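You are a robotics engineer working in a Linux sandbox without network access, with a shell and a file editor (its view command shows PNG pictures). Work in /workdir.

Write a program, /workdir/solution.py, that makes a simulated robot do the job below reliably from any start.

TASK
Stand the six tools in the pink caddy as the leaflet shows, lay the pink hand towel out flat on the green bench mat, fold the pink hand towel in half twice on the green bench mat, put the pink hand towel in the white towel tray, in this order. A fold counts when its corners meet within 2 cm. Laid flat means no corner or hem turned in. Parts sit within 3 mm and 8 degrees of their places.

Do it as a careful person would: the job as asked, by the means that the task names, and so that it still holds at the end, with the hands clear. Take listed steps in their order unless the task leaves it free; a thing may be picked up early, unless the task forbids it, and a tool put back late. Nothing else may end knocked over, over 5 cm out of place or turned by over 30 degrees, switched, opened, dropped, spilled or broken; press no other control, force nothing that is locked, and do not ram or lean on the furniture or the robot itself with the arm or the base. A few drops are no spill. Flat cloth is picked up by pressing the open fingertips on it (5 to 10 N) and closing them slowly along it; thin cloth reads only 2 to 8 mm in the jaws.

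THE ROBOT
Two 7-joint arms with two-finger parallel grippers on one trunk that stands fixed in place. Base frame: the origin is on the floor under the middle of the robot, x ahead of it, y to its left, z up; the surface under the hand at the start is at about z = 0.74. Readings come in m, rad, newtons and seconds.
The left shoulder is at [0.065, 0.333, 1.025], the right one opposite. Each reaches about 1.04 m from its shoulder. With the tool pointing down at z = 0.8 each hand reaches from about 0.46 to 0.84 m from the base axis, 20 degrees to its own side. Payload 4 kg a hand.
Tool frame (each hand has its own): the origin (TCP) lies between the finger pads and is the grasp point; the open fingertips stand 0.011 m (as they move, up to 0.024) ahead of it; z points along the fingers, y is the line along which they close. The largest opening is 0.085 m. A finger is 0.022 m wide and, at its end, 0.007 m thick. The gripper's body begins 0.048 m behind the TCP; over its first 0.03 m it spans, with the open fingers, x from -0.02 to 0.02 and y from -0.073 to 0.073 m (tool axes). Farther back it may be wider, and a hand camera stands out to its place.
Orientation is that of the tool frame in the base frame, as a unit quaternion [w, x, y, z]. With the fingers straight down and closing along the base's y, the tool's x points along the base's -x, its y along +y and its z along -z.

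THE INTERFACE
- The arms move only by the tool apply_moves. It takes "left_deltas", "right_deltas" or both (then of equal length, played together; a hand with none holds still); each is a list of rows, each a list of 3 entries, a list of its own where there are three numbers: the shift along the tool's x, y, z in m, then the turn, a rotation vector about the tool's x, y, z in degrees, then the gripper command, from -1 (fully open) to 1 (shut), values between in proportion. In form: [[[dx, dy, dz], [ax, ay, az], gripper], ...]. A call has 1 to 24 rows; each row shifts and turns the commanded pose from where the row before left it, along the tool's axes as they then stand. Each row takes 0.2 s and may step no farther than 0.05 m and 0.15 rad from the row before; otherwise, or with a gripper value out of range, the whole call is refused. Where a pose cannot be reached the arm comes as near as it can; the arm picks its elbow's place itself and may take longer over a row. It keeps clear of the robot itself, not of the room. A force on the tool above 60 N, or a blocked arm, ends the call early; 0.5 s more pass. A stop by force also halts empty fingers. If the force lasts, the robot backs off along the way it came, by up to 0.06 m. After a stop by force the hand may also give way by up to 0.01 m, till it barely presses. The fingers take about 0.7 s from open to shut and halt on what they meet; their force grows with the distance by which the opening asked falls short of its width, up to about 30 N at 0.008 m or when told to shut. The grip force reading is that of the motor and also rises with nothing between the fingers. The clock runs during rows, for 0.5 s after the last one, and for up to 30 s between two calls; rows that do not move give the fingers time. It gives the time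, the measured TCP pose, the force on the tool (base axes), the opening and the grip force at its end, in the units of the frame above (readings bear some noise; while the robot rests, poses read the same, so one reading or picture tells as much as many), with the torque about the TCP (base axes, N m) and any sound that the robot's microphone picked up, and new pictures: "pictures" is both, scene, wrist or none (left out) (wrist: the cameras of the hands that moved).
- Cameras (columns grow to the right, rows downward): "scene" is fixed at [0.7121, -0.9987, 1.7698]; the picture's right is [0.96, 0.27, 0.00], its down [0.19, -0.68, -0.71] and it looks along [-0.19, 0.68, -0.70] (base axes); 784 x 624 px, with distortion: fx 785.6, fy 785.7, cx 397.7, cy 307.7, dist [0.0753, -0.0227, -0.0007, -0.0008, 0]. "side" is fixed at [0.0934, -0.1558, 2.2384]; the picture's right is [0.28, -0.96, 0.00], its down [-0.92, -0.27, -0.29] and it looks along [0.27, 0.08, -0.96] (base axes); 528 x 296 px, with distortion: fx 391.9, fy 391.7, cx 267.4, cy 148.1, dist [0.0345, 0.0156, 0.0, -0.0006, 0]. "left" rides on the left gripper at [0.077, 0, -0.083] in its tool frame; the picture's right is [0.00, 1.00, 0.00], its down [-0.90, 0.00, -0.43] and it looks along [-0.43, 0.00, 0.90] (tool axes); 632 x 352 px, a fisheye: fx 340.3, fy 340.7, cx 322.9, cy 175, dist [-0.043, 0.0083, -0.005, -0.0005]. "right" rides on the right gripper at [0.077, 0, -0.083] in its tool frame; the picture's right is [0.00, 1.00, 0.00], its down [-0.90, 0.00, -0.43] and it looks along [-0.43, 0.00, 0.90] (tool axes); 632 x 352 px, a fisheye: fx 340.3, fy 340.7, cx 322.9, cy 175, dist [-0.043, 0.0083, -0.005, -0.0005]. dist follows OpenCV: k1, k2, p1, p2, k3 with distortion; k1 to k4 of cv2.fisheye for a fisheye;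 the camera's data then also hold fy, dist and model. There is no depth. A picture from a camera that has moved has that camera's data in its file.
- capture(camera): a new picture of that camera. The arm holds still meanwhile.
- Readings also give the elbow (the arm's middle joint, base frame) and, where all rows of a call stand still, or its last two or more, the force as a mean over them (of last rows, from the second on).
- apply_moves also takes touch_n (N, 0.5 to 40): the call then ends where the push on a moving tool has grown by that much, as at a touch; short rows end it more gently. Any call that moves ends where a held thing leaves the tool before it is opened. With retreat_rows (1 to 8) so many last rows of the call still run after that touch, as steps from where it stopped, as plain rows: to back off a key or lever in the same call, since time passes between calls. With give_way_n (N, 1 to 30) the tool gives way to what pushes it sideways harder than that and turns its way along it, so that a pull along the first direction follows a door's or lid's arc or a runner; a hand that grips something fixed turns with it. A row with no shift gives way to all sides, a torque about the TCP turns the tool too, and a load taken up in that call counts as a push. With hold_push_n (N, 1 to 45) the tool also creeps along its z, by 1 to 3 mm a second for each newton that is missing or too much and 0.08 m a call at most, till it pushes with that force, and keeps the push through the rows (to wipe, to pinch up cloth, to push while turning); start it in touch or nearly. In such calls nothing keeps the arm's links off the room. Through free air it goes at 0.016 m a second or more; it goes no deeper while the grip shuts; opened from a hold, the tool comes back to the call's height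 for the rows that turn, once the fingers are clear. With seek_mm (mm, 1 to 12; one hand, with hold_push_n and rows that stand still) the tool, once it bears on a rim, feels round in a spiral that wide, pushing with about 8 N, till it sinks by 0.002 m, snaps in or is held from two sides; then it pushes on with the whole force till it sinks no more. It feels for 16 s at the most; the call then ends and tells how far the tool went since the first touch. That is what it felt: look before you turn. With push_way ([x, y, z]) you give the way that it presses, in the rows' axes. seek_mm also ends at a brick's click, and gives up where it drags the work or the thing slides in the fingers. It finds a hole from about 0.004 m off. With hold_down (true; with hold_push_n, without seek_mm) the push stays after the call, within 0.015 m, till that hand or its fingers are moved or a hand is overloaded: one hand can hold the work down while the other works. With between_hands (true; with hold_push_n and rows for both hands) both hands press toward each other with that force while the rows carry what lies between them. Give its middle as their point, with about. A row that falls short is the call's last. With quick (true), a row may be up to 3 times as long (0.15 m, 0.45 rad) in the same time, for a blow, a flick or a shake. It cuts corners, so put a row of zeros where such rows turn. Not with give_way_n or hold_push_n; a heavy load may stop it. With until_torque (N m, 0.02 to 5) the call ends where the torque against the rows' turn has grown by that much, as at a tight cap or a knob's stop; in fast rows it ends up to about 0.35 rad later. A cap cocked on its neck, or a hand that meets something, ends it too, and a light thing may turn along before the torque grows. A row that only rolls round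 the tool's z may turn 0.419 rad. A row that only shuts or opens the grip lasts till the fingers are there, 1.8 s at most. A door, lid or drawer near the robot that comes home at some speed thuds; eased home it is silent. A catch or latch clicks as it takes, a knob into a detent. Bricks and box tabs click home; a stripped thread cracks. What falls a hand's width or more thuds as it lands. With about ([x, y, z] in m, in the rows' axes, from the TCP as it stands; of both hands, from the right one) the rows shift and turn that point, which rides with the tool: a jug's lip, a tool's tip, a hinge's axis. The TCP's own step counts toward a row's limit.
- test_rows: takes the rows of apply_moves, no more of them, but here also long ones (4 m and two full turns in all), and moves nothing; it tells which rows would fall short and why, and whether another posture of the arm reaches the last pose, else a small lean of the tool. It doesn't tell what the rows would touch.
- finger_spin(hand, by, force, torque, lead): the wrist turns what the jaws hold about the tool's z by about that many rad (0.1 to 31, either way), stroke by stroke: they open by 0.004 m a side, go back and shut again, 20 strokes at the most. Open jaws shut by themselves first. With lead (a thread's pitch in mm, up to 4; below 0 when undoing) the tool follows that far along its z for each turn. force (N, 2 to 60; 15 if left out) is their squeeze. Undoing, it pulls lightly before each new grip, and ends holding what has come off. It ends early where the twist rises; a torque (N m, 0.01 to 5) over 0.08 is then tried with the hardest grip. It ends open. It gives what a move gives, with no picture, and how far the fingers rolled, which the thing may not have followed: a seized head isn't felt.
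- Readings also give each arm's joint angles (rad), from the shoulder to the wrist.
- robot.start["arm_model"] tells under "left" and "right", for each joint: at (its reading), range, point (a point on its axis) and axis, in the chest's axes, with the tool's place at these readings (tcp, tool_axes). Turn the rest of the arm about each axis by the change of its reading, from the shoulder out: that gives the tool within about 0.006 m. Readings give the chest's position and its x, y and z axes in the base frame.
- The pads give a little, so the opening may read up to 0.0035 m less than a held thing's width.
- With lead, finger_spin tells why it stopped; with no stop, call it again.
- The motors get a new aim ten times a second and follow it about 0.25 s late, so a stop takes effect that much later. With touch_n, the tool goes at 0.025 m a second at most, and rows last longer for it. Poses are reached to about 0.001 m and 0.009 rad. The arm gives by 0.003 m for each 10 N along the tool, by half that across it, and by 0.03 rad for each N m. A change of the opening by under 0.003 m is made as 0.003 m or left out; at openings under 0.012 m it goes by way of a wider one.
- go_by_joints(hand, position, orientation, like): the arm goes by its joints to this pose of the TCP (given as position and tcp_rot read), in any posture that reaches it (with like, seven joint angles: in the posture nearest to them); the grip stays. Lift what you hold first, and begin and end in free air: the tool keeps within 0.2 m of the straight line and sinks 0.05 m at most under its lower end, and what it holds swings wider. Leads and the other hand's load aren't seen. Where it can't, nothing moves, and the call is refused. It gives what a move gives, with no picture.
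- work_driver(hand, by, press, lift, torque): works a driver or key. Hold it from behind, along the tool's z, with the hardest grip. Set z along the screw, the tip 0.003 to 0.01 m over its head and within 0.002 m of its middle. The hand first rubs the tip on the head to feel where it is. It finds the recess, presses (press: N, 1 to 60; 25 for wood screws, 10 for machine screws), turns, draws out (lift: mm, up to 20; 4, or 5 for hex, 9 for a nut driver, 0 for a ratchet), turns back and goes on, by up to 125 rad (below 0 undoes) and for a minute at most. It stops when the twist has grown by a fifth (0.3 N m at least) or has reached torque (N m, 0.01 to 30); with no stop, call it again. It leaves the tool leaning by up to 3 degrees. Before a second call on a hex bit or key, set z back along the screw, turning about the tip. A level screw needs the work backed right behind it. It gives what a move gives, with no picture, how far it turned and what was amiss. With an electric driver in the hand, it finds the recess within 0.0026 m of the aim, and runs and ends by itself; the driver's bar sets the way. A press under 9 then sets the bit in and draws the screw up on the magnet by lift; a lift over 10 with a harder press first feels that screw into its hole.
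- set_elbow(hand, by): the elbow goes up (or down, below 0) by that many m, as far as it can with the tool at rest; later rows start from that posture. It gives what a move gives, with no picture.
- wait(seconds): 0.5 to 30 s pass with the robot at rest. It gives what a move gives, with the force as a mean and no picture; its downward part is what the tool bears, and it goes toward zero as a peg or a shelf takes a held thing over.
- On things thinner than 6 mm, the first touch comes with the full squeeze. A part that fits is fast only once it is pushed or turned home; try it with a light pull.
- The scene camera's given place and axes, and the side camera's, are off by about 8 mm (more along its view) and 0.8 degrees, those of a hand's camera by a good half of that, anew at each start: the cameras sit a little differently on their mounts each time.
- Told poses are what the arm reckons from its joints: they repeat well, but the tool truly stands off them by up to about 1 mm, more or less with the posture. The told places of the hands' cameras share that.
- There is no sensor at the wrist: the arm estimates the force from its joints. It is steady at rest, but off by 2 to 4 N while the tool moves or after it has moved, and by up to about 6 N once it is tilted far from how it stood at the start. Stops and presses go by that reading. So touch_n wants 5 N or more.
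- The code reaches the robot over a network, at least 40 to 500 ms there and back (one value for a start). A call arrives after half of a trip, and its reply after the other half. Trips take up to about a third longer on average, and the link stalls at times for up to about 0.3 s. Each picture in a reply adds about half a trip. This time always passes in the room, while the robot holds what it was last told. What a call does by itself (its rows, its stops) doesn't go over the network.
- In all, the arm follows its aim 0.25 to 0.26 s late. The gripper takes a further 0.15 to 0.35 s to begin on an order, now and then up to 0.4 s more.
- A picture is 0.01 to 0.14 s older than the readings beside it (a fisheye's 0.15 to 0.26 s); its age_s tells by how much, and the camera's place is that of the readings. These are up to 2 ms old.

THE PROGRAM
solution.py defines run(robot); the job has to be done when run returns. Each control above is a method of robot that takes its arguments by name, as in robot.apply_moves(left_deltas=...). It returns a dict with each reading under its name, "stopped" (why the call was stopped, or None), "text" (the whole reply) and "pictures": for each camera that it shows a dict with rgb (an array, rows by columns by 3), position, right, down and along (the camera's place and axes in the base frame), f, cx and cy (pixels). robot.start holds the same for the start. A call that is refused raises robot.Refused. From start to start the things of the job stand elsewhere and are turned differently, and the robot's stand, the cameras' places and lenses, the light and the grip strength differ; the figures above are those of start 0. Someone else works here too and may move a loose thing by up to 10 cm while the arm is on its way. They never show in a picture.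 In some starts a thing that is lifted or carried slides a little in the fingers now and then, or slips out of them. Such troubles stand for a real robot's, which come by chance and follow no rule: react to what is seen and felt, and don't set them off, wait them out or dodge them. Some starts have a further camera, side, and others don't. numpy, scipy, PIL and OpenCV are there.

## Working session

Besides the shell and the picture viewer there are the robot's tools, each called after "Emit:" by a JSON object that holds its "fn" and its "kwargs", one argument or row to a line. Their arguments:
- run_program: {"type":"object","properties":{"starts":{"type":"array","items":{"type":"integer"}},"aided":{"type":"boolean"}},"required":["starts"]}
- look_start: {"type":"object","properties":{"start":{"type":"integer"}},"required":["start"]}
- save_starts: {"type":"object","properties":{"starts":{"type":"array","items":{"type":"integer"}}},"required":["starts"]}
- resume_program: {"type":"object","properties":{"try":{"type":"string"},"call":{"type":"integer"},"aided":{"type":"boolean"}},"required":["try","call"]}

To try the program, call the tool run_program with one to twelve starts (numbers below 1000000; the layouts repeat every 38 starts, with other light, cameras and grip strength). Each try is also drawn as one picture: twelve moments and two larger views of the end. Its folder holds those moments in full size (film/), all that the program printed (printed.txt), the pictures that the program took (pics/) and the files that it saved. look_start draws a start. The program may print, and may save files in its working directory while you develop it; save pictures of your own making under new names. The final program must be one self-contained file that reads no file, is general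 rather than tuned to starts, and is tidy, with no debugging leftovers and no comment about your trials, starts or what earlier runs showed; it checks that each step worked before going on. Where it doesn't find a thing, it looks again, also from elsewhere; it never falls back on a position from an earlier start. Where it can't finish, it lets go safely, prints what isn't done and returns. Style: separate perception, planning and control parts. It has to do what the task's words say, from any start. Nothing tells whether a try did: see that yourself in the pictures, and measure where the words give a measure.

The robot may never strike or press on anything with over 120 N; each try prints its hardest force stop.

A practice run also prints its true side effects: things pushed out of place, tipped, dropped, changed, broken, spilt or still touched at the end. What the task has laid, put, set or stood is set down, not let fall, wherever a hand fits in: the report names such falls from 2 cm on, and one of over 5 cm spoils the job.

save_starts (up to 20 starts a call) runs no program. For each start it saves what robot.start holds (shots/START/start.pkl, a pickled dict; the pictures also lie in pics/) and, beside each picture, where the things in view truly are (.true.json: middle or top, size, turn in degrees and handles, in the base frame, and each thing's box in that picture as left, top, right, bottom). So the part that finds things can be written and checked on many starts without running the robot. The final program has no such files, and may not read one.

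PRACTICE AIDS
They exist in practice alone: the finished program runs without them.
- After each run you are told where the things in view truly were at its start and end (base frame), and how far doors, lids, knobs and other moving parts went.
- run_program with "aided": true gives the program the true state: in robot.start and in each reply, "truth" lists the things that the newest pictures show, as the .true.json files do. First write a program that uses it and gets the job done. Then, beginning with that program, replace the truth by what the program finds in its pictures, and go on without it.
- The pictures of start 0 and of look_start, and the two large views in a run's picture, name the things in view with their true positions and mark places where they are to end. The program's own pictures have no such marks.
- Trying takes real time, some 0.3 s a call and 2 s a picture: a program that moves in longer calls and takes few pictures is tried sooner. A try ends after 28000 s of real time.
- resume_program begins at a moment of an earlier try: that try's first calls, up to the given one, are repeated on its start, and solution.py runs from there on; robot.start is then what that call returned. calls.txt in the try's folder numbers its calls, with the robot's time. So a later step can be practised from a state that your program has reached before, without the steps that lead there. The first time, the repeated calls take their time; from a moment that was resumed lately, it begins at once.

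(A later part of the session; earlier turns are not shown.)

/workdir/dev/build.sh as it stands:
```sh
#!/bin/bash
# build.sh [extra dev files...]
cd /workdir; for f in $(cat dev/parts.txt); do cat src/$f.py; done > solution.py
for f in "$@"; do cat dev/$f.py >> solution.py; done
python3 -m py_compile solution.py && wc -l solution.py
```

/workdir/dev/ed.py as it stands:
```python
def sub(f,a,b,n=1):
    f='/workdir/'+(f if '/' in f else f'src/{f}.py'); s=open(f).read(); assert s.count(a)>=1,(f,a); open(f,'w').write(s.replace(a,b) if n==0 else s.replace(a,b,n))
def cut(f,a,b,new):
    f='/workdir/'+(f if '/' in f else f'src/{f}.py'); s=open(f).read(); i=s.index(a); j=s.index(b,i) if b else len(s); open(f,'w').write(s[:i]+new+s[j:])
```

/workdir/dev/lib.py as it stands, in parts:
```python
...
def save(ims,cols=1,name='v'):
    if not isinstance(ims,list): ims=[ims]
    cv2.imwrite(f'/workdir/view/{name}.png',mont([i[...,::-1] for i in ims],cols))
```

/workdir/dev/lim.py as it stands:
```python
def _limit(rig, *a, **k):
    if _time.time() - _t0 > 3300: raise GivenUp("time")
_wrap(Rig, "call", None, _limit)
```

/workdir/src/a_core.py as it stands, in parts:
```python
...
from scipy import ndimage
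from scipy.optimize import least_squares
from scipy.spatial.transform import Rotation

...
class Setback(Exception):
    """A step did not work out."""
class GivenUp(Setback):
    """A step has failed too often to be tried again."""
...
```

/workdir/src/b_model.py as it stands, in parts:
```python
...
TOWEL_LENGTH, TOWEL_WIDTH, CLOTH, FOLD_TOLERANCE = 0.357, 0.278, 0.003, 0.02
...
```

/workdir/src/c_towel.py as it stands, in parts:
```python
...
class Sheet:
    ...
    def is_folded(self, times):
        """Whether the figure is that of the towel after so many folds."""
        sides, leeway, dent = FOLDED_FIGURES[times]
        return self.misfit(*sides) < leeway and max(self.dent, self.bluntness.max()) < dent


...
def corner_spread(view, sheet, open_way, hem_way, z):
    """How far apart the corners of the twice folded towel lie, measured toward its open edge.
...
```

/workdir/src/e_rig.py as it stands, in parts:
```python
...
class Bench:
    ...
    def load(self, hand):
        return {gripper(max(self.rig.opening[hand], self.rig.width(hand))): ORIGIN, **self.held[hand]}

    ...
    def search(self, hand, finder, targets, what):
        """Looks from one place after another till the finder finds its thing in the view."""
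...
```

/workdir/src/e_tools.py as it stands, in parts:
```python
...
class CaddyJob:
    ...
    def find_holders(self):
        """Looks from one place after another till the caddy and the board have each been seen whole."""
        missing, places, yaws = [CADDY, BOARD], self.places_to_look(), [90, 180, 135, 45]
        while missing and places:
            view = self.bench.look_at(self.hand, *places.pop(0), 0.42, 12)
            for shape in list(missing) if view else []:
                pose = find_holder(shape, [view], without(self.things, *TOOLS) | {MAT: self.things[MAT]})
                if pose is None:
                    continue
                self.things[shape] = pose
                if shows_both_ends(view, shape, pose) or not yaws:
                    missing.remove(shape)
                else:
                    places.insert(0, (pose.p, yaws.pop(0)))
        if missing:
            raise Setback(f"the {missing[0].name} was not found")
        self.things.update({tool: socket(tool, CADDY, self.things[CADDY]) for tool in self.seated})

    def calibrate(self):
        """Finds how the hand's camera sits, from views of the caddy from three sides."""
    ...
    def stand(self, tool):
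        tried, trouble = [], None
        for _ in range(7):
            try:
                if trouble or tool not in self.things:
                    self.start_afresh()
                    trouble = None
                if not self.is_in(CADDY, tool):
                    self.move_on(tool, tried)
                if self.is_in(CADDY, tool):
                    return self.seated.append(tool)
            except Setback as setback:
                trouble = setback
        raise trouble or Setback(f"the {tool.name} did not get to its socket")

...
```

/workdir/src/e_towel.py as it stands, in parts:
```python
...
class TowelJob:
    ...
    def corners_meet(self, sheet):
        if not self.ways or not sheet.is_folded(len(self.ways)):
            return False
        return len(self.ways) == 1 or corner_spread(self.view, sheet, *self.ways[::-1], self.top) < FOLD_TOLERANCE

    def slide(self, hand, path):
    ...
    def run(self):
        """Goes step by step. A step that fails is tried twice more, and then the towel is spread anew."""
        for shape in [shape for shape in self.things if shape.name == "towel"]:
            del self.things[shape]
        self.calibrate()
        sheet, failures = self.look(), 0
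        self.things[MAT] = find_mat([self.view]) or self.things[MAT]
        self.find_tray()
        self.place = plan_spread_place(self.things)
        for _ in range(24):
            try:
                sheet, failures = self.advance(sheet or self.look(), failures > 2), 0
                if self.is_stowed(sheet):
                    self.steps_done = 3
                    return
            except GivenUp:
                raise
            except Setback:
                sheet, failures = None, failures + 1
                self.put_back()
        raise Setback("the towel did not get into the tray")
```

```bash
cd /workdir && sed -n 140,505p src/d_cloth.py
```

```text
        reach = self.goals[side] - side * self.fold.inset * across - start
        end = start + 2 * reach - (self.length + self.fold.short) * unit(reach)
        pivot = np.mean(list(self.goals.values()), axis=0) - 0.75 * self.length * direction(self.way)
        return pivot + rot("z", self.skew)[:2, :2] @ (end - pivot)

    def curve(self, side, span):
        angle, travel = np.radians(np.linspace(0, 180, 9)), self.end(side) - self.starts[side]
        free = self.length - 2 * (self.fold.hem + self.fold.slide) - 0.01
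        height = np.linspace(0.012, self.fold.height, 9) + 0.36 * free * np.sin(angle)
        return np.c_[self.starts[side] + np.outer((1 - np.cos(angle)) / 2, travel), BENCH_Z + height]

    def lifting(self, pose, top):
        return [top]

    def leaving(self, R, opening):
        ahead = at_height(direction(self.way), 0.0)
        return *(along * ahead + up * UP for along, up in self.fold.brush), self.fold.release


def leaning(R, way, lean):
    """These axes of a hand, with its fingers turned toward the way by so many degrees."""
    return rot(at_height(direction(way - 90), 0.0), lean) @ R


def by_fingertips(point, R, opening=0.0):
    """The hand's pose with the middle of its fingertips at the point."""
    return Pose(point - R[:, 2] * fingertip_reach(opening), R)


@dataclass
class Hold:
    """One hand's part in a carry: its pinch and pose there, its side, and its axes at the top and end of the lay."""
    pinch: Pinch
    pose: Pose
    top: np.ndarray
    end: np.ndarray
    cost: float

    def lifting(self, lay, span):
        return lay.lifting(self.pose, self.laying(lay, span)[0])

    def laying(self, lay, span):
        points = lay.curve(self.pinch.side, span)
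        shares = np.clip(np.linspace(0, 1.2, len(points)), 0, 1)
        axes = (Pose(np.zeros(3), self.top).toward(Pose(np.zeros(3), self.end), share).R for share in shares)
        return [by_fingertips(point, leaning(R, lay.way, lean)) for point, R, lean in zip(points, axes, lay.leans)]


def poses_of(holds):
    return {hand: hold.pose for hand, hold in holds.items()}


def opening_of(holds):
    return max(hold.pinch.opening for hold in holds.values())


def above(arm, pose):
    """The pose raised over all things."""
    return arm.within_reach(pose.raised(CEILING + 0.03 - pose.p[2]))


def aside(arm, pose):
    """The pose raised over all things, and toward the arm's own side."""
    return arm.within_reach(above(arm, pose).shifted([0, 0.08 * np.sign(arm.shoulder[1]), 0]))


def at_ease(arm, pose):
    q = arm.posture(pose)
    return q is not None and arm.joint_margin(q) > 0.1 and q[3] > 0.25


def has_room(around, pose, opening):
    hand = {gripper(opening): ORIGIN}
    return min(around.gap(pose, hand), around.leaflet_gap(pose, hand) + 0.03) > 0.002


def ways_to_hold(around, pinch, lay, span):
    """The holds that one hand can take at a pinch and keep through the lay, with their postures; the best first."""
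    arm, curve = around.arm, lay.curve(pinch.side, lay.span)

    def on_curve(R, k):
        return by_fingertips(curve[k], leaning(R, lay.way, lay.leans[k]))

    @functools.cache
    def suits_end(yaw, pitch):
        R = hand_axes(yaw, pitch)
        last, opening = left_at(lay, on_curve(R, -1), R, pinch.opening)
        return has_room(around, last, opening) and at_ease(arm, last) and at_ease(arm, on_curve(R, -2))

    choices = itertools.product(pinch.places, (90, -90), PITCHES)
    for turn, flip, pitch in sorted(choices, key=lambda choice: 1.5 * abs(choice[0]) + abs(choice[2])):
        yaw = lay.way + turn + flip
        end = next((hand_axes(yaw, last) for last in (pitch,) + PITCHES if suits_end(yaw, last)), None)
        R = leaning(hand_axes(pinch.outward + turn + flip, pitch), pinch.outward, pinch.lean)
        height = BENCH_Z + pinch.layers * CLOTH * (0.5 if pinch.lean else 1.0) + 0.011 * abs(R[2, 0])
        pose = by_fingertips(at_height(pinch.places[turn], height), R, pinch.opening)
        if end is None or not (has_room(around, pose, pinch.opening) and at_ease(arm, pose)):
            continue
        tops = (rot("y", -tilt) @ hand_axes(yaw, pitch) for tilt in lay.tilts)
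        top = next((R for R in tops if at_ease(arm, on_curve(R, 0))), None)
        if top is not None and at_ease(arm, pose.raised(HOVER)):
            hold = Hold(pinch, pose, top, end, (1.5 * abs(turn) + abs(pitch)) / 20)
            postures = postures_along(around, hold, lay, span)
            if postures is not None:
                yield hold, postures


def left_at(lay, end, R, opening):
    """The hand's pose and opening once it has let go at the end of a lay, pressing a little."""
    *shifts, last_opening = lay.leaving(R, opening)
    return end.shifted(sum(shifts) - 0.006 * UP), last_opening


def postures_along(around, hold, lay, span):
    """The arm's postures at the poses of a carry, or None."""
    arm, opening, laying = around.arm, hold.pinch.opening, hold.laying(lay, lay.span)
    stages = [(pose, opening) for pose in (above(arm, hold.pose), hold.pose.raised(HOVER), hold.pose)]
    stages += [(pose, 0.01) for pose in hold.lifting(lay, span) + laying[2::2]]
    return postures_through(around, stages + [left_at(lay, laying[-1], hold.end, opening)])


def postures_through(around, stages):
    """The arm's postures at these poses and openings, where it can follow them and keeps clear; else None."""
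    arm = around.arm
    if not all(has_room(around, pose, opening) for pose, opening in stages):
        return None
    q, postures = arm.posture(stages[0][0]), []
    for pose, _ in stages:
        steps = None if q is None else arm.follow(q, [pose])
        q = steps and steps[-1]
        if q is None or arm.joint_margin(q) < 0.08 or q[3] < 0.2 or around.gap(pose, {}, q) < 0.002:
            return None
        postures.append((pose, q))
    for (start, _), (goal, width) in zip(stages, stages[1:]):
        shares = np.linspace(0, 1, steps_between(start, goal, 0.02, 0.2) + 1)[1:-1]
        if any(around.gap(start.toward(goal, share), {gripper(width): ORIGIN}) < 0.002 for share in shares):
            return None
    return postures


def hands_apart(arms, first, second):
    hand = gripper(PINCH_OPENING)
    return all(gap_of_balls(arms[0].balls(qa), arms[1].balls(qb)) > 0.01 and gap_between(hand, a, hand, b) > 0.012
               for (a, qa), (b, qb) in zip(first, second))


def plan_carry(arounds, pinches, lay):
    """How the hands take hold at one or two pinches, so that they can lift the towel and lay it; or None."""
    if not all(pinch.places for pinch in pinches):
        return None
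    span = np.linalg.norm(pinches[0].point - pinches[-1].point)
    leftward = math.cos(math.radians(lay.way)) * (pinches[0].side - pinches[-1].side) / 2
    orders = [HANDS, HANDS[::-1]][::1 if leftward > 0 else -1][:1 if abs(leftward) > 0.7 else 2]
    for hands in orders:
        holds = [ways_to_hold(arounds[hand], pinch, lay, span) for hand, pinch in zip(hands, pinches)]
        best = list(itertools.takewhile(bool, (next(more, None) for more in holds)))
        if len(best) < len(holds):
            continue
        options = [[first, *itertools.islice(more, 7 if span else 0)] for first, more in zip(best, holds)]
        for choice in sorted(itertools.product(*options), key=lambda choice: sum(hold.cost for hold, _ in choice)):
            if not span or hands_apart([arounds[hand].arm for hand in hands], choice[0][1], choice[1][1]):
                return {hand: hold for hand, (hold, _) in zip(hands, choice)}, lay
    return None


def first_carry(arounds, wishes):
    """The plan for the first of these pinches and lays that the arms can do, or None."""
    return next(filter(None, (plan_carry(arounds, pinches, lay) for pinches, lay in wishes)), None)


# ---------------------------------------------------------------- spreading, folding and stowing


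def plan_spread_place(things):
    """Where the open towel is clear of all things and lies best on the mat: its middle and its turn."""
    rim = at_height(box(TOWEL_LENGTH, TOWEL_WIDTH), 0.0)
    rim = np.r_[rim, points_along(rim, np.roll(rim, -1, axis=0), 0.01)[0]]
    shifts = Chart((-0.035, -0.08), (-0.01, 0.1), 0.005).xy.reshape(-1, 2)
    best, most = None, -np.inf
    for turn in range(-30, 31, 3):
        points = things[MAT].p[:2] + shifts[:, None] + (rim @ rot("z", turn).T)[:, :2]
        room = np.min([off_footprint(*thing, points).min(axis=1) for thing in without(things).items()], axis=0)
        overhang = off_footprint(MAT, things[MAT], points).max(axis=1)
        merit = (2 * np.minimum(room, 0.012) + 0.5 * np.minimum(room, 0.035) - np.maximum(overhang, -0.01)
                 - 0.1 * np.linalg.norm(shifts - [-0.02, 0], axis=1) - 1e-4 * abs(turn))
        if merit.max() > most:
            best, most = (things[MAT].p[:2] + shifts[merit.argmax()], turn), merit.max()
    return best


def place_for_fingers(outline, tip, outward, side_inset):
    """The place nearest to the tip at which both open fingertips stand on the cloth, or None."""
    chart = Chart(tip.point - 0.11, tip.point + 0.11, 0.001)
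    mask = cv2.fillPoly(np.zeros(chart.xy.shape[:2], np.float32), [np.round(chart.index(outline)).astype(np.int32)], 1)
    places = chart.xy[40:-40, 40:-40].reshape(-1, 2)
    soles = [along * direction(outward) + across * direction(outward + 90)
             for along in (-HEM_INSET, 0, HEM_INSET) for across in (-side_inset, side_inset)]
    places = places[np.all([sample(mask, chart.index(places + sole)) > 0.5 for sole in soles], axis=0)]
    return places[np.linalg.norm(places - tip.point, axis=1).argmin()] if len(places) else None


def pinch_at_tip(outline, tip, outward, side, layers):
    """A pinch near a tip. Where several layers are expected it is a narrow one, which takes only the top one."""
    opening, inset = (PINCH_OPENING, SIDE_INSET) if layers == 1 else (PEEL_OPENING, SIDE_INSET + 0.01)
    places = {turn: place_for_fingers(outline, tip, outward + turn, inset) for turn in (0, 20, -20, 40, -40, 65, -65)}
    return Pinch(outward, {turn: place for turn, place in places.items() if place is not None}, side, layers, opening)


def edges_to_take(outline, tips):
    """Pairs of tips that may be the ends of a short edge, each with a merit and the edge's outward heading."""
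    found = []
    for first, second in itertools.permutations(tips, 2):
        edge = second.point - first.point
        length, outward = np.linalg.norm(edge), heading(edge) - 90
        beyond = ((outline - first.point) @ direction(outward)).max()
        if 0.11 < length < TOWEL_WIDTH + 0.015 and beyond < 0.06:
            unlike = sum(abs(tip.angle - 90) for tip in (first, second))
            found.append((0.5 * length - 0.001 * unlike - 1.5 * beyond, first, second, wrap(outward)))
    return found


def lays_of_spreading(mat, place, away):
    """Ways to lay the hanging towel at the place, going away from the robot or toward it; the best first."""
    middle, turn = place
    way, length = turn + (0 if away else 180), TOWEL_LENGTH - HEM_INSET - PINCH_OPENING / 2
    end = middle + (length - TOWEL_LENGTH / 2 - WIPE) * direction(way)
    if away:
        options = [(end - short * direction(way), drag) for short, drag in ((0, 0.08), (0, 0.05), (0.025, 0.05))]
    else:
        end = end + (end[0] + length - mat.p[0] - FARTHEST_HANG) * direction(way)
        options = [(end + drag * direction(way), drag) for drag in (0.03, 0.015, 0.0)]
    return [Lay(end + beside * direction(turn + 90), way, length, TOWEL_WIDTH - 2 * SIDE_INSET, drag)
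            for beside in (0, 0.014, -0.014) for end, drag in options]


def plan_spreading(arounds, outline, place, facing, layers):
    """The carry that takes the towel by the ends of a short edge and lays it out at the place; or None.

    An edge that faces the given way is preferred.
    """
    edges = edges_to_take(outline, tips_of(outline))
    edges.sort(key=lambda edge: -edge[0] - 0.06 * math.cos(math.radians(edge[3] - facing)))

    def wishes():
        for _, first, second, outward in edges[:4]:
            pinches = [pinch_at_tip(outline, tip, outward + np.clip(wrap(along - 90 - outward), -40, 40), side, layers)
                       for tip, along, side in ((first, first.going, -1), (second, second.coming, 1))]
            for away in [True] * (abs(outward) < 120) + [False] * (abs(outward) > 60):
                yield from ((pinches, lay) for lay in lays_of_spreading(arounds["left"].mat, place, away))

    return first_carry(arounds, wishes())


def plan_drawing_out(arounds, outline, place, facing, layers):
    """The carry by which one hand lifts the towel by a tip, so that it falls open, and draws it out; or None."""
    middle, way = place

    def oddness(tip):
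        return abs(tip.angle - 90) - 40 * math.cos(math.radians(tip.outward - facing))

    pinches = (pinch_at_tip(outline, tip, tip.outward, 0, layers) for tip in sorted(tips_of(outline), key=oddness))
    lays = [Lay(middle + ahead * direction(way), way, length, 0.0, 0.03)
            for length, ahead in ((0.38, 0.15), (0.34, 0.13), (0.3, 0.11), (0.24, 0.09))]
    return first_carry(arounds, (([pinch], lay) for pinch in pinches for lay in lays))


def plan_turnover(arounds, sheet, fold, way, sides, draw, skew=0.0):
    """The carry that draws the towel back and turns its rear edge over on the one that faces the way; or None.

    The edge is taken at its left (side 1), its right (-1) or both. The rear fingers stand just off the hem,
    so that it rides up between the jaws, while the front ones slide the towel back.
    """
    right_front, left_front, left_back, right_back = np.roll(sheet.corners, -sheet.toward(way), axis=0)
    ahead, left = unit(right_front + left_front - left_back - right_back), unit(left_back - right_back)
    corners = {1: (left_back, left_front), -1: (right_back, right_front)}
    points = {side: corners[side][0] - side * fold.inset * left + fold.hem * ahead for side in sides}
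    length = TOWEL_LENGTH if fold.layers == 1 else np.linalg.norm(np.subtract(*corners[sides[0]]))
    lay = Turnover(fold, heading(ahead), length, skew, {side: points[side] - draw * ahead for side in sides},
                   {side: corners[side][1] - (fold.slide + draw) * ahead for side in sides})
    pinches = [Pinch(lay.way, {0: points[side]}, side, fold.layers, fold.opening, fold.lean) for side in sides]
    return plan_carry(arounds, pinches, lay)


def plan_second_fold(arounds, sheet, first_way, way):
    """One hand takes both layers, on the side of the hems."""
    side = int(np.sign(wrap(first_way - way)))
    plans = (plan_turnover(arounds, sheet, SECOND_FOLD, way, [side], draw) for draw in (0.0, 0.04))
    return next(filter(None, plans), None)


def sheet_at(middle, turn, length, width):
    corners = at_height(box(length, width), 0.0) @ rot("z", turn).T
    return Sheet(middle + points_along(corners, np.roll(corners, -1, axis=0), OUTLINE_STEP)[0][:, :2])


def plan_folding(arounds, sheet, fold):
    """The carry of the first fold and the way of the second, such that the arms can do both; or None.

    The second fold pushes the inner layers out, so the first lays its half a little toward the second's way.
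    """
    k = int((sheet.sides[:2] + sheet.sides[2:]).argmax())
    away = wrap(heading(sheet.edges[k] - sheet.edges[k + 2]), 180)
    options = [(way, draw, sheet.middle + (TOWEL_LENGTH / 4 - fold.slide - draw) * direction(way))
               for way in (away, away + 180) for draw in np.arange(0, 0.13, 0.03)]
    options.sort(key=lambda option: abs(option[2][0] - HANDY_REACH) + 1.2 * option[1])
    for leeway, second, (way, draw, place) in itertools.product((1, 0), (away + 90, away - 90), options):
        strips = (sheet_at(place + leeway * shift, away, TOWEL_LENGTH / 2, TOWEL_WIDTH) for shift in box(0.03, 0.016))
        if all(plan_second_fold(arounds, strip, way, second) for strip in strips):
            plan = plan_turnover(arounds, sheet, fold, way, [1, -1], draw, FIRST_SKEW * np.sign(wrap(second - way)))
            if plan:
                return plan, second
    return None


def way_into(tray, start):
    """The heading across the tray's long side that leads into it from a place."""
    return wrap(tray.yaw + 180 * ((tray.p[:2] - start) @ direction(tray.yaw) < 0))


def plan_stowing(arounds, sheet, open_way, tray):
    """The carry that takes the folded towel into the tray, if it lies before it with its last crease ahead; or None.

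    All layers are pinched, with one finger just off the crease.
    """
    k, way = sheet.toward(open_way + 180), way_into(tray, sheet.middle)
    outward, off = heading(sheet.edges[k]) - 90, np.abs(tray.to_local(at_height(sheet.middle, 0.0)))
    if abs(wrap(way - outward)) > 16 or off[0] > 0.28 or off[1] > 0.055:
        return None
    point = sheet.corners[k] + sheet.edges[k] / 2 - 0.022 * direction(outward)
    pinch = Pinch(outward, {0: point}, 0, 4, PACKET_OPENING, -11)
    way += np.clip(wrap(outward - way), -6, 6)
    return first_carry(arounds, (([pinch], Stowing(point, tray.p[:2], way, lean)) for lean in (38, 30, 20, 10)))


def plan_sliding(arounds, sheet, hem_way, stops):
    """The hand and its poses that, pressing on the folded towel, slide it by stops (middle and turn); or None."""
    things, mat = arounds["left"].things, arounds["left"].mat
    for middle, turn in stops[1:]:
        outline = sheet.moved(middle, turn).outline
        if (min(off_footprint(*thing, outline).min() for thing in things.items()) < 0.008
                or outline[:, 0].min() < mat.p[0] + BENCH_FRONT - 0.02):
            return None
    for pitch, hand, flip in itertools.product(PITCHES[:3], HANDS[::-1], (90, -90)):
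        around, height = arounds[hand], BENCH_Z + 4 * CLOTH + 0.011 * abs(math.sin(math.radians(pitch)))
        path = [by_fingertips(at_height(middle, height), hand_axes(hem_way + flip + turn, pitch), FULL_OPENING)
                for middle, turn in stops]
        if postures_through(around, [(pose, FULL_OPENING) for pose in [above(around.arm, path[0])] + path]):
            return hand, path
    return None


def plan_lining_up(arounds, sheet, hem_way, open_way, tray, free_place):
    """The slide that brings the folded towel before the tray, with its last crease ahead; or None."""
    outward = heading(sheet.edges[sheet.toward(open_way + 180)]) - 90
    for slant, distance in itertools.product((0, 10, -10), (0.215, 0.25)):
        way = way_into(tray, free_place) + slant
        goal, turn = tray.p[:2] - distance * direction(way), wrap(way - outward)
        if plan_stowing(arounds, sheet.moved(goal, turn), open_way + turn, tray) is None:
            continue
        turns = [turn] if abs(turn) < 120 else [turn, turn - 360 * np.sign(turn)]
        for pivot, turn in itertools.product(((sheet.middle + goal) / 2, free_place), turns):
            stops = [(sheet.middle, 0.0)] + [(pivot, share * turn) for share in np.linspace(0, 1, 7)] + [(goal, turn)]
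            plan = plan_sliding(arounds, sheet, hem_way, stops)
            if plan:
                return plan
    return None
```

```bash
cd /workdir && cat dev/st.py; python3 dev/st.py '069_*'; python3 dev/st.py '068_*'
```

```text
import sys,re,glob,ast,numpy as np
V='-v' in sys.argv
def fmt(v): return '%+d,%+d'%tuple(np.round(v))
for f in sorted(sum([glob.glob(f'/workdir/runs/{p}/log.txt') for p in sys.argv[1:]],[]),key=lambda f:int(f.split('start')[-1].split('/')[0].split('_')[0])):
    out=[]; kind=''; order=None; g=''; pend=False
    for l in open(f):
        if 'CARRY' in l:
            way=float(l.split(' way ')[1].split()[0]); kind=l.split()[-1]; out.append('|%s w%d'%(kind,round(way)))
            u=np.array([np.cos(np.radians(way)),np.sin(np.radians(way))]); M=np.array([u,[-u[1],u[0]]])
        m=re.findall(r' w=([0-9.]+)',l)
        if pend and m: out.append('g'+'/'.join('%.0f'%(float(x)*1e3) for x in m)); pend=False
        if 'hold_push' in l and m and float(m[0])<0.03: pend=True
        if 'left the' in l: out.append('SLIP')
        if 'tool passed' in l: out.append('FORCE')
        if 'SETBACK' in l: out.append('['+l.split('SETBACK')[1].strip()[:50]+']')
        if 'VERDICT' in l: out.append('<'+l.split('VERDICT')[1].strip()[:60]+'>')
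        if 'TOWEL' in l:
            c=np.array(ast.literal_eval(re.search(r'\[\[.*?\]\]',l).group()),float); o=l.split(' open ')[1].split()[0]; tag=l.split('TOWEL')[1].split()[0]
            if tag=='hang':
                if kind=='F1': rear=np.argsort(c[:,:2]@u)[:2]; rear=sorted(rear,key=lambda i:-c[i,:2]@M[1]); tops=rear
                if kind=='F2' : i=int(np.argmin([c[t,:2]@u for t in tops])); order=[3-tops[1-i],tops[1-i],tops[i],3-tops[i]]
            if tag!='look' and not V: continue
            if tag!='look': o=tag[:2]
            if kind=='F1' and tag!='hang': out.append(f"{o} L{fmt(M@(c[tops[0]]-c[3-tops[0]])[:2])} R{fmt(M@(c[tops[1]]-c[3-tops[1]])[:2])}")
            elif kind in('F2','L4','S4') and order and not(kind=='F2' and tag=='hang'):
                h=max(np.linalg.norm(a[:2]-b[:2]) for a in c for b in c)
                out.append(f"{o} "+' '.join(fmt(M@(c[i]-c[order[0]])[:2]) for i in order[1:])+f" ={h:.0f} ^{float(l.split()[-1])*1000-740:.0f}")
            elif tag=='look': out.append(o)
    print(f.split('/')[-2][9:],' '.join(out).replace('|L1 ','|'))
152 g30 0.44 |w0 FORCE g4/4 0.48 |w180 g8/12 0.49 |w0 g9 0.47 |w180 g8/5 0.48 |w0 g3 0.45 |w180 g5/9 0.55 |w0 g4/4 0.94 |w180 g4/4 1.0 |F1 w0 g8/8 g3/6 0.53 L-6,+7 R+6,+8 |F2 w91 g10 0.27 +7,+5 +16,+6 +0,+11 =17 ^33 <est17> |S4 w85 0.28 +8,+5 +16,+6 +0,+11 =17 ^31 <est17> |L4 w82 g10 0.26 +5,+4 +7,+1 -8,+2 =15 ^39 <est14>
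153 g30 0.47 |w0 g5/8 0.94 |w180 g4/5 1.0 |F1 w0 g4/8 g2/4 0.52 L-8,+6 R+4,+9 |F2 w91 0.52 |F2 w91 0.52 |F2 w91 0.52 |F2 w91 0.52 |F2 w91 0.52 |F2 w91 0.52 |F2 w91 0.52 |F2 w91 0.52 |F2 w91 0.52 |F2 w91 0.52 |F2 w91 0.52 |F2 w91 0.52 |F2 w91 0.52 |F2 w91 0.52 |F2 w91 0.52 |F2 w91 0.52 |F2 w91 0.52 |F2 w91 0.52 |F2 w91 0.52 |F2 w91 g7 0.28 +7,+8 +9,+4 -4,+5 =13 ^33 <est13> |S4 w73 0.28 +6,+7 +8,+2 -6,+3 =14 ^33 <est13> |L4 w70 g10 0.26 +6,+6 +9,+1 -4,-1 =13 ^43 <est9>
154 0.44 |w0 g5/10 0.88 |w180 FORCE g4/5 0.88 |w0 g4/6 0.94 |w180 g4/4 1.0 |F1 w-1 g3/3 0.53 L-4,+9 R+5,+10 |F2 w89 g8 0.27 +9,+4 +10,+4 +3,+8 =11 ^34 <est6> |S4 w86 0.27 +9,+4 +9,+5 +1,+8 =10 ^33 <est7> |L4 w85 g12 0.26 +9,+2 +5,-3 +0,+2 =9 ^44 <est7>
158 g18 g16 g30 0.38 |w0 g7/10 0.93 |w180 g4/4 1.0 |F1 w0 g7/6 g6/4 0.53 L-3,+7 R+7,+11 |F2 w91 g7 0.27 +7,+3 +9,+3 +2,+10 =10 ^33 <est10> |S4 w91 0.28 +7,+3 +9,+2 +2,+9 =10 ^33 <est11> |L4 w89 g10 0.26 +6,+0 +6,-2 -5,+4 =13 ^41 <est9>
160 0.38 |w0 g6/4 0.76 |w180 g4/4 0.99 |F1 w178 g6/6 g2/3 0.53 L+2,-13 R-6,-10 |F2 w89 g7 0.28 +9,-7 +3,-3 -2,-3 =12 ^39 <est6> |S4 w113 0.27 +9,-6 +4,-2 -2,-1 =12 ^37 <est8> |L4 w114 g10 0.26 +11,-7 +10,-1 +3,-3 =13 ^44 <est6>
161 g30 g30 g30 0.4 |w0 g4/9 0.94 |w180 g4/5 1.0 |F1 w0 g7/7 g3/5 0.53 L-5,+12 R+6,+9 |F2 w89 g7 0.27 +11,+5 +5,+0 -1,+5 =12 ^32 <est6> |S4 w90 0.27 +11,+5 +5,+0 -1,+5 =12 ^33 <est6> |L4 w89 g10 0.26 +10,+4 +5,-4 -3,+0 =14 ^41 <est9>
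162 g16 g16 [the left hand was stopped on its way] [the corrector pen was not found] [the corrector pen was not found] [the corrector pen was not found] [the corrector pen was not found] [the corrector pen was not found] [the corrector pen was not found]
163 0.46 |w-3 g5/7 SLIP 0.91 |w177 g5/5 1.0 |F1 w-3 g6/8 g3/6 0.52 L-8,+7 R+18,+15 |F2 w91 g14 0.27 +7,+8 +14,+12 +4,+24 =24 ^49 <est11> <flap> |L4 w-3 g0 g6 0.37 -9,+30 +200,+25 +192,+3 =209 ^38 |w177 g16/9 0.39 |w-3 g12 0.37 |w177 g6/7 0.57 |w-3 g5/12 0.56 |w-3 g6 0.42 |w177 g7/5 0.78 |w-3 g5/5 1.0 |F1 w-2 g7/4 g2/3 0.53 L-4,+9 R+3,+15 |F2 w89 g8 0.26 +11,+4 +13,+10 +5,+8 =16 ^35 <est13> |S4 w70 0.28 +11,+3 +12,+10 +4,+8 =16 ^31 <est14> |L4 w67 g18 0.26 +10,+3 +12,+7 +2,+7 =14 ^41 <est10>
166 g18 g30 0.44 |w0 g5/5 0.95 |w180 g4/5 SLIP 1.0 |F1 w0 g6/7 g2/3 0.51 L-12,+7 R+6,+11 |F2 w91 g7 0.28 +8,+10 +9,+6 -4,+9 =13 ^33 <est14> |S4 w104 SLIP 0.28 +9,+9 +9,+5 -4,+7 =14 ^31 <est13> |L4 w102 g9 0.27 +6,+5 +10,+5 -10,+2 =20 ^38 <est18>
168 g30 0.44 |w0 g5/10 0.94 |w180 g4/5 1.0 |F1 w179 g6/4 g3/4 0.52 L+21,-12 R+6,-4 |F2 w87 g6 0.27 +3,+7 +8,+2 -8,-5 =17 ^52 <est14> <flap> |L4 w0 g4 g4 0.58 -297,+9 -58,-46 +142,+2 =439 ^34 |w0 g8/5 0.84 |w180 g4/4 1.0 |F1 w1 g8/8 g2/4 0.52 L-3,+9 R+1,+13 |F2 w92 g8 0.28 +10,+2 -4,+1 -8,+0 =18 ^35 <est11> |S4 w104 0.27 +10,+2 -4,+1 -7,+1 =17 ^33 <est12> |L4 w102 g16 0.27 +16,+3 -1,+0 -4,+7 =20 ^40 <est20>
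169 0.45 |w0 g4/4 1.0 |F1 w1 g6/2 g3/2 g3 g2 0.53 L-13,+7 R+2,+11 |F2 w91 g12 0.28 +8,+13 +7,+9 -4,+10 =15 ^37 <est12> |S4 w79 0.28 +7,+13 +6,+8 -5,+8 =14 ^37 <est11> |L4 w79 g17 0.26 +6,+7 +9,+3 -4,+2 =12 ^40 <est12>
170 g18 g30 0.36 |w3 g6/5 0.99 |w183 g4/4 1.0 |F1 w3 g6/3 g2/2 0.52 L-5,+6 R+6,+8 |F2 w93 g6 0.27 +6,+5 +9,+2 -6,+3 =15 ^32 <est14> |S4 w122 0.28 +6,+4 +9,+1 -5,+4 =14 ^32 <est15> |L4 w118 g9 0.27 +3,+4 +11,+1 -9,-2 =20 ^40 <est16>
117 g16 g16 g16 [the almond oil bottle does not go into its socket] [the almond oil bottle was not found] [the almond oil bottle was not found] [the almond oil bottle was not found] [the almond oil bottle was not found] [the almond oil bottle was not found] [the almond oil bottle was not found]
118 g38 [the dusting brush does not stand in its socket] g18 0.4 |w-3 g4/7 0.92 |w177 g4/4 1.0 |F1 w-2 g8/3 g3/3 0.52 L-3,+8 R+5,+7 |F2 w89 g10 0.28 +8,+2 +5,+4 -8,+10 =18 ^32 <est13> |S4 w82 0.27 +7,+2 +5,+4 -9,+8 =17 ^30 <est12> |L4 w81 g14 0.21 +8,+1 +7,+1 -10,+1 =18 ^61 <notfolded 2> |L4 w-3 g4 0.28 +15,+19 +70,+27 +41,+68 =80 ^48 |w177 g11/10 0.33 |w-3 g8 0.43 |w177 g9/4 0.49 |w-3 g6/4 0.52 |w-3 g6 0.47 |w177 g4/8 0.57 |w-3 g5/7 1.0 |F1 w-2 g7/6 g2/3 0.53 L-2,+15 R-7,+11 |F2 w89 g7 0.28 +14,+2 +14,+9 +0,+0 =17 ^41 <est13> |S4 w82 0.27 +15,+3 +14,+9 +0,+0 =17 ^41 <est13> |L4 w81 [time] [time]
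119 [the dusting brush does not stand in its socket] [the balm stick does not stand in its socket] g30 0.38 |w0 g7/4 0.98 |w180 g4/4 1.0 |F1 w-1 g8/8 g3/3 0.53 L+9,-9 R-4,-8 |F2 w-92 g12 0.27 +8,-4 +13,-3 +0,-11 =15 ^35 <est9> |S4 w86 0.28 +6,-5 +9,-2 -4,-7 =15 ^31 <est10> |L4 w85 g12 0.26 +5,-6 +10,-4 -4,-6 =15 ^42 <est14>
121 [something has been moved] g27 g27 [the dusting brush does not stand in its socket] [the balm stick does not stand in its socket] 0.36 |w0 g7/4 0.94 |w180 g4/4 1.0 |F1 w-1 g3/3 g3/2 0.53 L-4,+7 R+1,+8 |F2 w90 0.53 |F2 w90 g7 0.27 +7,+4 +12,+3 -5,-1 =17 ^33 <est14> |S4 w84 0.28 +7,+5 +12,+3 -6,-1 =18 ^31 <est16> |L4 w84 g15 0.26 +3,+1 +6,-5 -10,-4 =15 ^41 <est15>
126 [something has been moved] [the dusting brush does not stand in its socket] 0.34 |w0 g8/4 0.98 |w180 g4/4 1.0 |F1 w179 g6/8 g3/5 0.5 L-1,-9 R-6,-7 |F2 w89 g7 0.28 +7,-5 +8,-11 -3,-7 =14 ^34 <est11> |S4 w95 0.27 +7,-5 +8,-11 -4,-7 =13 ^33 <est12> |L4 w98 g16 0.26 -1,-10 -2,-10 -17,-9 =19 ^41 <est21> <est21> |L4 w0 g6 0.6 -283,-99 -44,-78 +156,-62 =441 ^35 |w0 g4/7 0.69 |w180 g4/4 0.8 |w0 g4/4 1.0 |F1 w-180 g6/7 g4/4 0.53 L+21,-9 R-4,-8 |F2 w90 g10 0.27 +8,-3 +22,-12 +9,-29 =30 ^37 <est16> |S4 w99 0.27 +8,-3 +21,-13 +6,-27 =28 ^36 <est16> |L4 w98 g16 0.27 -1,-8 +20,-13 +3,-27 =27 ^45 <est17>
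127 g38 [something has been moved] [something has been moved] [the dusting brush does not stand in its socket] g18 0.4 |w-3 g4/8 0.91 |w177 g4/4 1.0 |w-3 g4/4 0.99 |w177 g4/4 1.0 |w-3 g4/4 0.98 |w-3 g5 0.42 |w177 g8/6 0.48 |w177 g11/7 0.45 |w177 g8/4 0.61 |w-3 g8/6 0.47 |w177 g4/2 SLIP 0.52 |w-3 g4 0.61 |w177 g4/6 0.88 |w-3 [time] [time]
129 g28 g43 0.43 |w0 g5/6 0.97 |w180 g4/5 1.0 |F1 w0 g3/3 g3/3 0.51 L-9,+7 R+14,+12 |F2 w89 g10 0.27 +7,+9 +7,+5 -6,+14 =16 ^34 <est14> |S4 w115 0.27 +7,+9 +7,+4 -5,+13 =15 ^32 <est13> |L4 w112 g12 0.25 +2,+5 +4,+1 -12,+7 =17 ^46 <est13>
136 g27 [the dusting brush does not stand in its socket] [the dusting brush cannot be gripped where it is] [the dusting brush cannot be gripped where it is] [the dusting brush cannot be gripped where it is] [the dusting brush cannot be gripped where it is] [the dusting brush cannot be gripped where it is] [the dusting brush cannot be gripped where it is]
137 g30 [the dusting brush does not stand in its socket] 0.37 |w0 g7/7 0.91 |w180 g4/5 1.0 |F1 w-1 g4/7 g2/3 0.51 L-11,+6 R+4,+7 |F2 w91 g12 0.27 +6,+6 +15,+9 -1,+8 =17 ^31 <est14> |S4 w106 0.28 +6,+6 +15,+8 -1,+8 =17 ^30 <est15> |L4 w106 g10 0.26 +5,+3 +16,+5 -2,+3 =18 ^41 <est15>
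138 [the dusting brush does not stand in its socket] g16 0.4 |w0 g4/8 0.77 |w180 g5/6 1.0 |w0 g4/4 1.0 |F1 w0 g3/8 g3/4 0.53 L+5,-9 R-5,-7 |F2 w-91 g7 0.28 +7,-5 +9,-8 -2,-11 =12 ^35 <est11> |S4 w-267 0.27 +9,-5 +13,-9 +1,-13 =15 ^30 <est14> |L4 w100 g14 0.26 +2,-5 +5,-5 -5,-8 =11 ^42 <est9>
140 g38 [the shine block does not stand in its socket] [the dusting brush does not stand in its socket] g16 0.45 |w0 g4/9 0.91 |w180 g4/4 1.0 |F1 w-1 g3/7 g2/3 0.53 L-3,+5 R+1,+7 |F2 w90 g12 0.28 +5,+3 +11,+8 -4,+6 =15 ^31 <est15> |S4 w63 0.28 +4,+3 +9,+7 -7,+4 =16 ^30 <est14> |L4 w62 g9 0.26 +3,+3 +10,+4 -3,+2 =14 ^41 <est10>
141 [the dusting brush does not stand in its socket] g18 0.42 |w0 g5/7 0.91 |w180 g5/5 1.0 |F1 w-1 g4/7 g3/3 0.52 L-1,+4 R+4,+6 |F2 w91 g13 0.27 +4,+0 +16,+6 +0,+6 =17 ^33 <est14> |S4 w76 0.28 +3,+0 +14,+5 -2,+4 =16 ^31 <est13> |L4 w75 g10 0.26 +4,+0 +15,+3 -2,+0 =17 ^38 <est14>
```

```bash
cd /workdir && grep -n "FOLD_TOLERANCE" src/*.py; grep -h "FIRST_SKEW =" src_bak_06[5-9]/d_cloth.py; grep -h "^SECOND_FOLD" src_bak_06[5-9]/d_cloth.py; ls -d src_bak_06*; for r in 064 065 066 067 068 069; do python3 dev/st.py "${r}_*" | python3 -c "
import sys,re,numpy as np
M=[];T=[]
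for l in sys.stdin:
    for seg in l.split('|'):
        m=re.search(r' ([+-]\d+),([+-]\d+) ([+-]\d+),([+-]\d+) ([+-]\d+),([+-]\d+) =(\d+)',seg)
        if m and int(m[7])<35:
            v=list(map(int,m.groups()[:6])); sg=1 if v[1]+v[3]+v[5]>0 else -1; v[1::2]=[sg*x for x in v[1::2]]
            if seg.startswith('F2'): M.append(v)
            if seg.startswith('L4'): T.append(v)
print('$r mat',len(M),np.mean(M,0).round(1),np.std(M,0).round(1),'tray',len(T),np.mean(T,0).round(1),np.std(T,0).round(1))
np.save('/tmp/T$r.npy',np.array(T)); np.save('/tmp/M$r.npy',np.array(M))
"; done
```

```text
src/b_model.py:11:TOWEL_LENGTH, TOWEL_WIDTH, CLOTH, FOLD_TOLERANCE = 0.357, 0.278, 0.003, 0.02
src/e_towel.py:242:        return len(self.ways) == 1 or corner_spread(self.view, sheet, *self.ways[::-1], self.top) < FOLD_TOLERANCE
FARTHEST_HANG, HANDY_REACH, FIRST_SKEW = 0.21, 0.5, 1.8
FARTHEST_HANG, HANDY_REACH, FIRST_SKEW = 0.21, 0.5, 2.15
SECOND_FOLD = Fold(2, 0.05, 0.017, 0.086, 8, 0.035, 0.0165, 0.03, ((0.045, -0.005), (0.015, 0.015)))
SECOND_FOLD = Fold(2, 4 * CLOTH, 0.05, 0.017, 0.086, 8, 0.035, 0.0165, 0.03, ((0.045, -0.005), (0.015, 0.015)))
SECOND_FOLD = Fold(2, 4 * CLOTH, 0.05, 0.017, 0.086, 8, 0.035, 0.0165, 0.03, ((0.045, -0.005), (0.015, 0.015)))
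src_bak_062
src_bak_067
src_bak_068
src_bak_069
064 mat 0 nan nan tray 0 nan nan
065 mat 1 [10.  5.  7.  0.  5.  5.] [0. 0. 0. 0. 0. 0.] tray 1 [ 9.  9.  9.  6.  2. 17.] [0. 0. 0. 0. 0. 0.]
066 mat 0 nan nan tray 0 nan nan
067 mat 10 [8.5 1.3 5.8 2.4 0.2 1.6] [1.6 6.8 3.8 5.8 2.5 4.9] tray 0 nan nan
068 mat 11 [ 7.4  3.9 12.   7.1 -1.8  9.2] [2.4 2.3 4.6 3.  4.3 7.6] tray 10 [ 3.   4.   9.1  5.1 -6.2  6.7] [2.6 3.3 6.2 3.6 5.6 7.3]
069 mat 13 [ 7.9  6.2  8.3  4.8 -1.8  7. ] [2.1 2.9 4.9 3.5 4.2 6.6] tray 11 [ 8.   3.4  7.5  1.6 -3.8  2.4] [3.5 3.1 3.5 2.8 4.  2.7]
numpy/_core/fromnumeric.py:3860: RuntimeWarning: Mean of empty slice.
  return _methods._mean(a, axis=axis, dtype=dtype,
numpy/_core/_methods.py:144: RuntimeWarning: invalid value encountered in scalar divide
  ret = ret.dtype.type(ret / rcount)
numpy/_core/_methods.py:222: RuntimeWarning: Degrees of freedom <= 0 for slice
  ret = _var(a, axis=axis, dtype=dtype, out=out, ddof=ddof,
numpy/_core/_methods.py:180: RuntimeWarning: invalid value encountered in divide
  arrmean = um.true_divide(arrmean, div, out=arrmean,
numpy/_core/_methods.py:214: RuntimeWarning: invalid value encountered in scalar divide
  ret = ret.dtype.type(ret / rcount)
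numpy/_core/fromnumeric.py:3860: RuntimeWarning: Mean of empty slice.
  return _methods._mean(a, axis=axis, dtype=dtype,
numpy/_core/_methods.py:144: RuntimeWarning: invalid value encountered in scalar divide
  ret = ret.dtype.type(ret / rcount)
numpy/_core/_methods.py:222: RuntimeWarning: Degrees of freedom <= 0 for slice
  ret = _var(a, axis=axis, dtype=dtype, out=out, ddof=ddof,
numpy/_core/_methods.py:180: RuntimeWarning: invalid value encountered in divide
  arrmean = um.true_divide(arrmean, div, out=arrmean,
numpy/_core/_methods.py:214: RuntimeWarning: invalid value encountered in scalar divide
  ret = ret.dtype.type(ret / rcount)
numpy/_core/fromnumeric.py:3860: RuntimeWarning: Mean of empty slice.
  return _methods._mean(a, axis=axis, dtype=dtype,
numpy/_core/_methods.py:144: RuntimeWarning: invalid value encountered in scalar divide
  ret = ret.dtype.type(ret / rcount)
numpy/_core/_methods.py:222: RuntimeWarning: Degrees of freedom <= 0 for slice
  ret = _var(a, axis=axis, dtype=dtype, out=out, ddof=ddof,
numpy/_core/_methods.py:180: RuntimeWarning: invalid value encountered in divide
  arrmean = um.true_divide(arrmean, div, out=arrmean,
numpy/_core/_methods.py:214: RuntimeWarning: invalid value encountered in scalar divide
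  ret = ret.dtype.type(ret / rcount)
```

```bash
cd /workdir && cat > /tmp/mc.py <<'EOF'
import numpy as np, itertools
T8=np.load('/tmp/T068.npy').astype(float); T9=np.load('/tmp/T069.npy').astype(float); M8=np.load('/tmp/M068.npy').astype(float); M9=np.load('/tmp/M069.npy').astype(float)
for A in (T8,M8): A[:,0]+=1.5; A[:,2]-=1.5; A[:,1]+=.7; A[:,3]+=.7
T=np.r_[T8,T9]; M=np.r_[M8,M9]; T=T[np.abs(T[:,5])<20]; M=M[np.abs(M[:,5])<20]
rng=np.random.default_rng(0)
def P(A,s,t,z):
    X=rng.multivariate_normal(A.mean(0),np.cov(A.T),40000); X[:,0]+=s; X[:,2]+=t-s; X[:,4]+=t; X[:,1]+=.5*s; X[:,3]+=.5*s
    Q=np.c_[np.zeros((len(X),2)),X].reshape(-1,4,2); Q=np.concatenate([Q,np.broadcast_to(np.arange(4)[:,None]*z,(len(X),4,1))],-1)
    h=np.linalg.norm(Q[:,:,None]-Q[:,None],axis=-1).max((1,2)); return '%.1f/%4.1f'%(h.mean(),(h>20).mean()*100)
for s in (0,1,2,3,4):
    print('s',s,*['| t%d %s %s (mat %s)'%(t,P(T,s,t,0),P(T,s,t,3),P(M,s,t,0)) for t in (0,2,4)])
EOF
python3 /tmp/mc.py
```

```text
s 0 | t0 15.3/ 8.5 16.1/10.8 (mat 15.0/ 5.0) | t2 14.9/ 7.1 15.7/ 8.9 (mat 15.0/ 6.5) | t4 15.0/ 7.9 15.9/10.1 (mat 15.6/11.2)
s 1 | t0 15.4/ 8.4 16.3/11.8 (mat 15.2/ 5.1) | t2 14.7/ 5.5 15.7/ 7.7 (mat 15.0/ 5.4) | t4 14.7/ 5.7 15.5/ 7.5 (mat 15.4/ 8.9)
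s 2 | t0 15.8/10.4 16.7/14.5 (mat 15.6/ 6.4) | t2 14.9/ 5.4 15.8/ 7.9 (mat 15.2/ 5.0) | t4 14.6/ 4.3 15.5/ 6.0 (mat 15.4/ 7.2)
s 3 | t0 16.4/14.0 17.3/19.2 (mat 16.2/ 9.3) | t2 15.4/ 6.9 16.3/10.1 (mat 15.7/ 5.9) | t4 14.8/ 4.0 15.7/ 6.0 (mat 15.7/ 6.7)
s 4 | t0 17.3/20.3 18.2/27.2 (mat 17.0/14.5) | t2 16.1/ 9.9 16.9/14.1 (mat 16.4/ 8.4) | t4 15.3/ 5.0 16.1/ 7.6 (mat 16.2/ 7.1)
```

```bash
cd /workdir && cat > /tmp/e4.py <<'EOF'
exec(open('/workdir/dev/ed.py').read())
sub('d_cloth','0.21, 0.5, 2.15','0.21, 0.5, 2.5')
sub('d_cloth','0.035, 0.0165, 0.03','0.035, 0.0135, 0.03')
sub('e_towel','''        if not self.ways or not sheet.is_folded(len(self.ways)):
            return False
        return len(self.ways) == 1 or corner_spread(self.view, sheet, *self.ways[::-1], self.top) < FOLD_TOLERANCE
''','''        """Whether the folds are good; a doubtful measure passes only once the towel has been folded anew twice."""
        if not self.ways or not sheet.is_folded(len(self.ways)):
            return False
        limit = FOLD_TOLERANCE - (0.0035 if self.beginnings < 3 else 0.0)
        return len(self.ways) == 1 or corner_spread(self.view, sheet, *self.ways[::-1], self.top) < limit
''')
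sub('e_tools','''                return
        raise Setback(f"the {missing[0].name} was not found")

    def scene''','''                return
        raise GivenUp(f"the {missing[0].name} was not found")

    def scene''')
sub('e_tools','''            except Setback as setback:
                trouble = setback''','''            except GivenUp:
                raise
            except Setback as setback:
                trouble = setback''')
sub('a_core','from scipy.optimize import least_squares\n','')
sub('dev/lim.py','3300','2500')
EOF
python3 /tmp/e4.py; sed -n 1,30p src/b_model.py; dev/build.sh; awk 'length>120{print FILENAME": "FNR": "$0}' src/*.py; python3 dev/names.py
```

```text
# ======================================================================================
# Models: the sizes and colours of the robot and of the things
# ======================================================================================

UPPER_ARM, FOREARM, TCP_TO_WRIST = 0.4208, 0.3144, 0.3095
FULL_OPENING = 0.085
CAMERA_ON_HAND = np.array([0.077, 0.0, -0.083])
BENCH_Z = 0.74
TOWEL_LENGTH, TOWEL_WIDTH, CLOTH, FOLD_TOLERANCE = 0.357, 0.278, 0.003, 0.02
BOARD_FLOOR, CADDY_FLOOR, TRAY_FLOOR, SOCKET_DEPTH = 0.004, 0.012, 0.004, 0.028

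# Ranges of hue (degrees), saturation and lightness (1 for the grey bench top).
COLOURS = {
    "mat": ((136, 172), (0.14, 0.6), (0.15, 1.7)),
    "towel": ((-36, -7), (0.25, 1.1), (0.1, 2.0)),
    "washed-out towel": ((-62, -22), (0.1, 0.34), (0.9, 2.0)),
    "caddy": ((-5, 20), (0.12, 0.42), (0.4, 2.2)),
    "wood": ((29, 46), (0.24, 0.64), (0.35, 1.8)),
    "amber": ((34.5, 52), (0.63, 1.1), (0.25, 1.9)),
    "orange": ((16, 33.5), (0.6, 1.1), (0.25, 1.9)),
    "purple": ((-102, -50), (0.28, 1.1), (0.05, 2.2)),
    "green": ((56, 128), (0.42, 1.1), (0.1, 1.0)),
    "teal": ((52, 178), (0.14, 0.75), (0.1, 0.9)),
    "glass": ((60, 205), (0.04, 0.16), (0.5, 2.0)),
    "bristle": ((-4, 29), (0.11, 0.55), (0.3, 1.8)),
    "black": (None, (-1.0, 1.1), (-1.0, 0.33)),
    "white": (None, (-1.0, 0.23), (0.55, 2.5)),
}
2732 solution.py
src/c_find.py: 105:                 beside = 0 if solid.colour == "white" else np.mean([view.shows(solid.colour, p) for p in outside], axis=0)
src/c_find.py: 120:         spots = spots[np.mean([view.shows(key.colour, spots) for view in views], axis=0) > 0.55 - 0.1 * min(len(views), 3)]
src/c_find.py: 126:             turns = [0] if len(poses) > 1 else range(0, tool.symmetry, ROUND if tool.symmetry == ROUND else tool.symmetry // 8)
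src/c_fit.py: 171:     fit = fit_edges(sightings, [0.005] * 3 + [0.01] * 3 + [value for shape in loose for value in (0.01, 0.01, 1e-4 if shape is MAT else 0.03)], reaches)
src/d_cloth.py: 78:         ahead = np.maximum([-0.112, -0.062, -0.032, -0.007, 0.018, 0.04], (self.start - self.middle) @ direction(self.way))
src/d_plan.py: 44:             gaps += [gap_between(shape, pose @ place, *thing) for thing in self.things.items() if thing[0] not in ignore]
src/d_plan.py: 127:         pose = Pose(at_height(target, BENCH_Z) + ray * height / ray[2] - R @ CAMERA_ON_HAND + retreat * toward_middle, R)
src/e_rig.py: 54:             if self.readings["stopped"] or np.linalg.norm(aim.p - now.p) + 0.1 * np.linalg.norm(aim.turn_to(now)) > 0.004:
src/e_tools.py: 20:                 [(0, 0.33, 180), (-0.1, 0.33, 90), (0.1, 0.33, 150), (-0.1, 0.1, 180), (0, 0.48, 90), (0.05, -0.1, 180)]]
src/e_tools.py: 158:         rig.glide({hand: [self.hand_pose(tool, seat.raised(z)) for z in (depth + 0.005, -0.002)]}, step=0.004, touch_n=8)
src/e_towel.py: 94:         return self.rig.glide({hand: [self.rig.aims[hand].shifted(by)] for hand, by in shifts.items()}, opening, **manner)
src/e_towel.py: 103:             passed = np.argmin([np.linalg.norm(np.r_[pose.p - now.p, 0.1 * now.turn_to(pose)]) for pose in paths[first]])
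src/e_towel.py: 163:             corner = hold.pinch.point - lay.fold.hem * direction(lay.way) + side * lay.fold.inset * direction(lay.way + 90)
src/e_towel.py: 259:         """Slides the folded towel before the tray or, once it is lined up there, draws it in. Gives it as it then lies."""
undefined self top
unused ['TRAY_FLOOR', 'run']
unused methods []
unknown self attrs []
```

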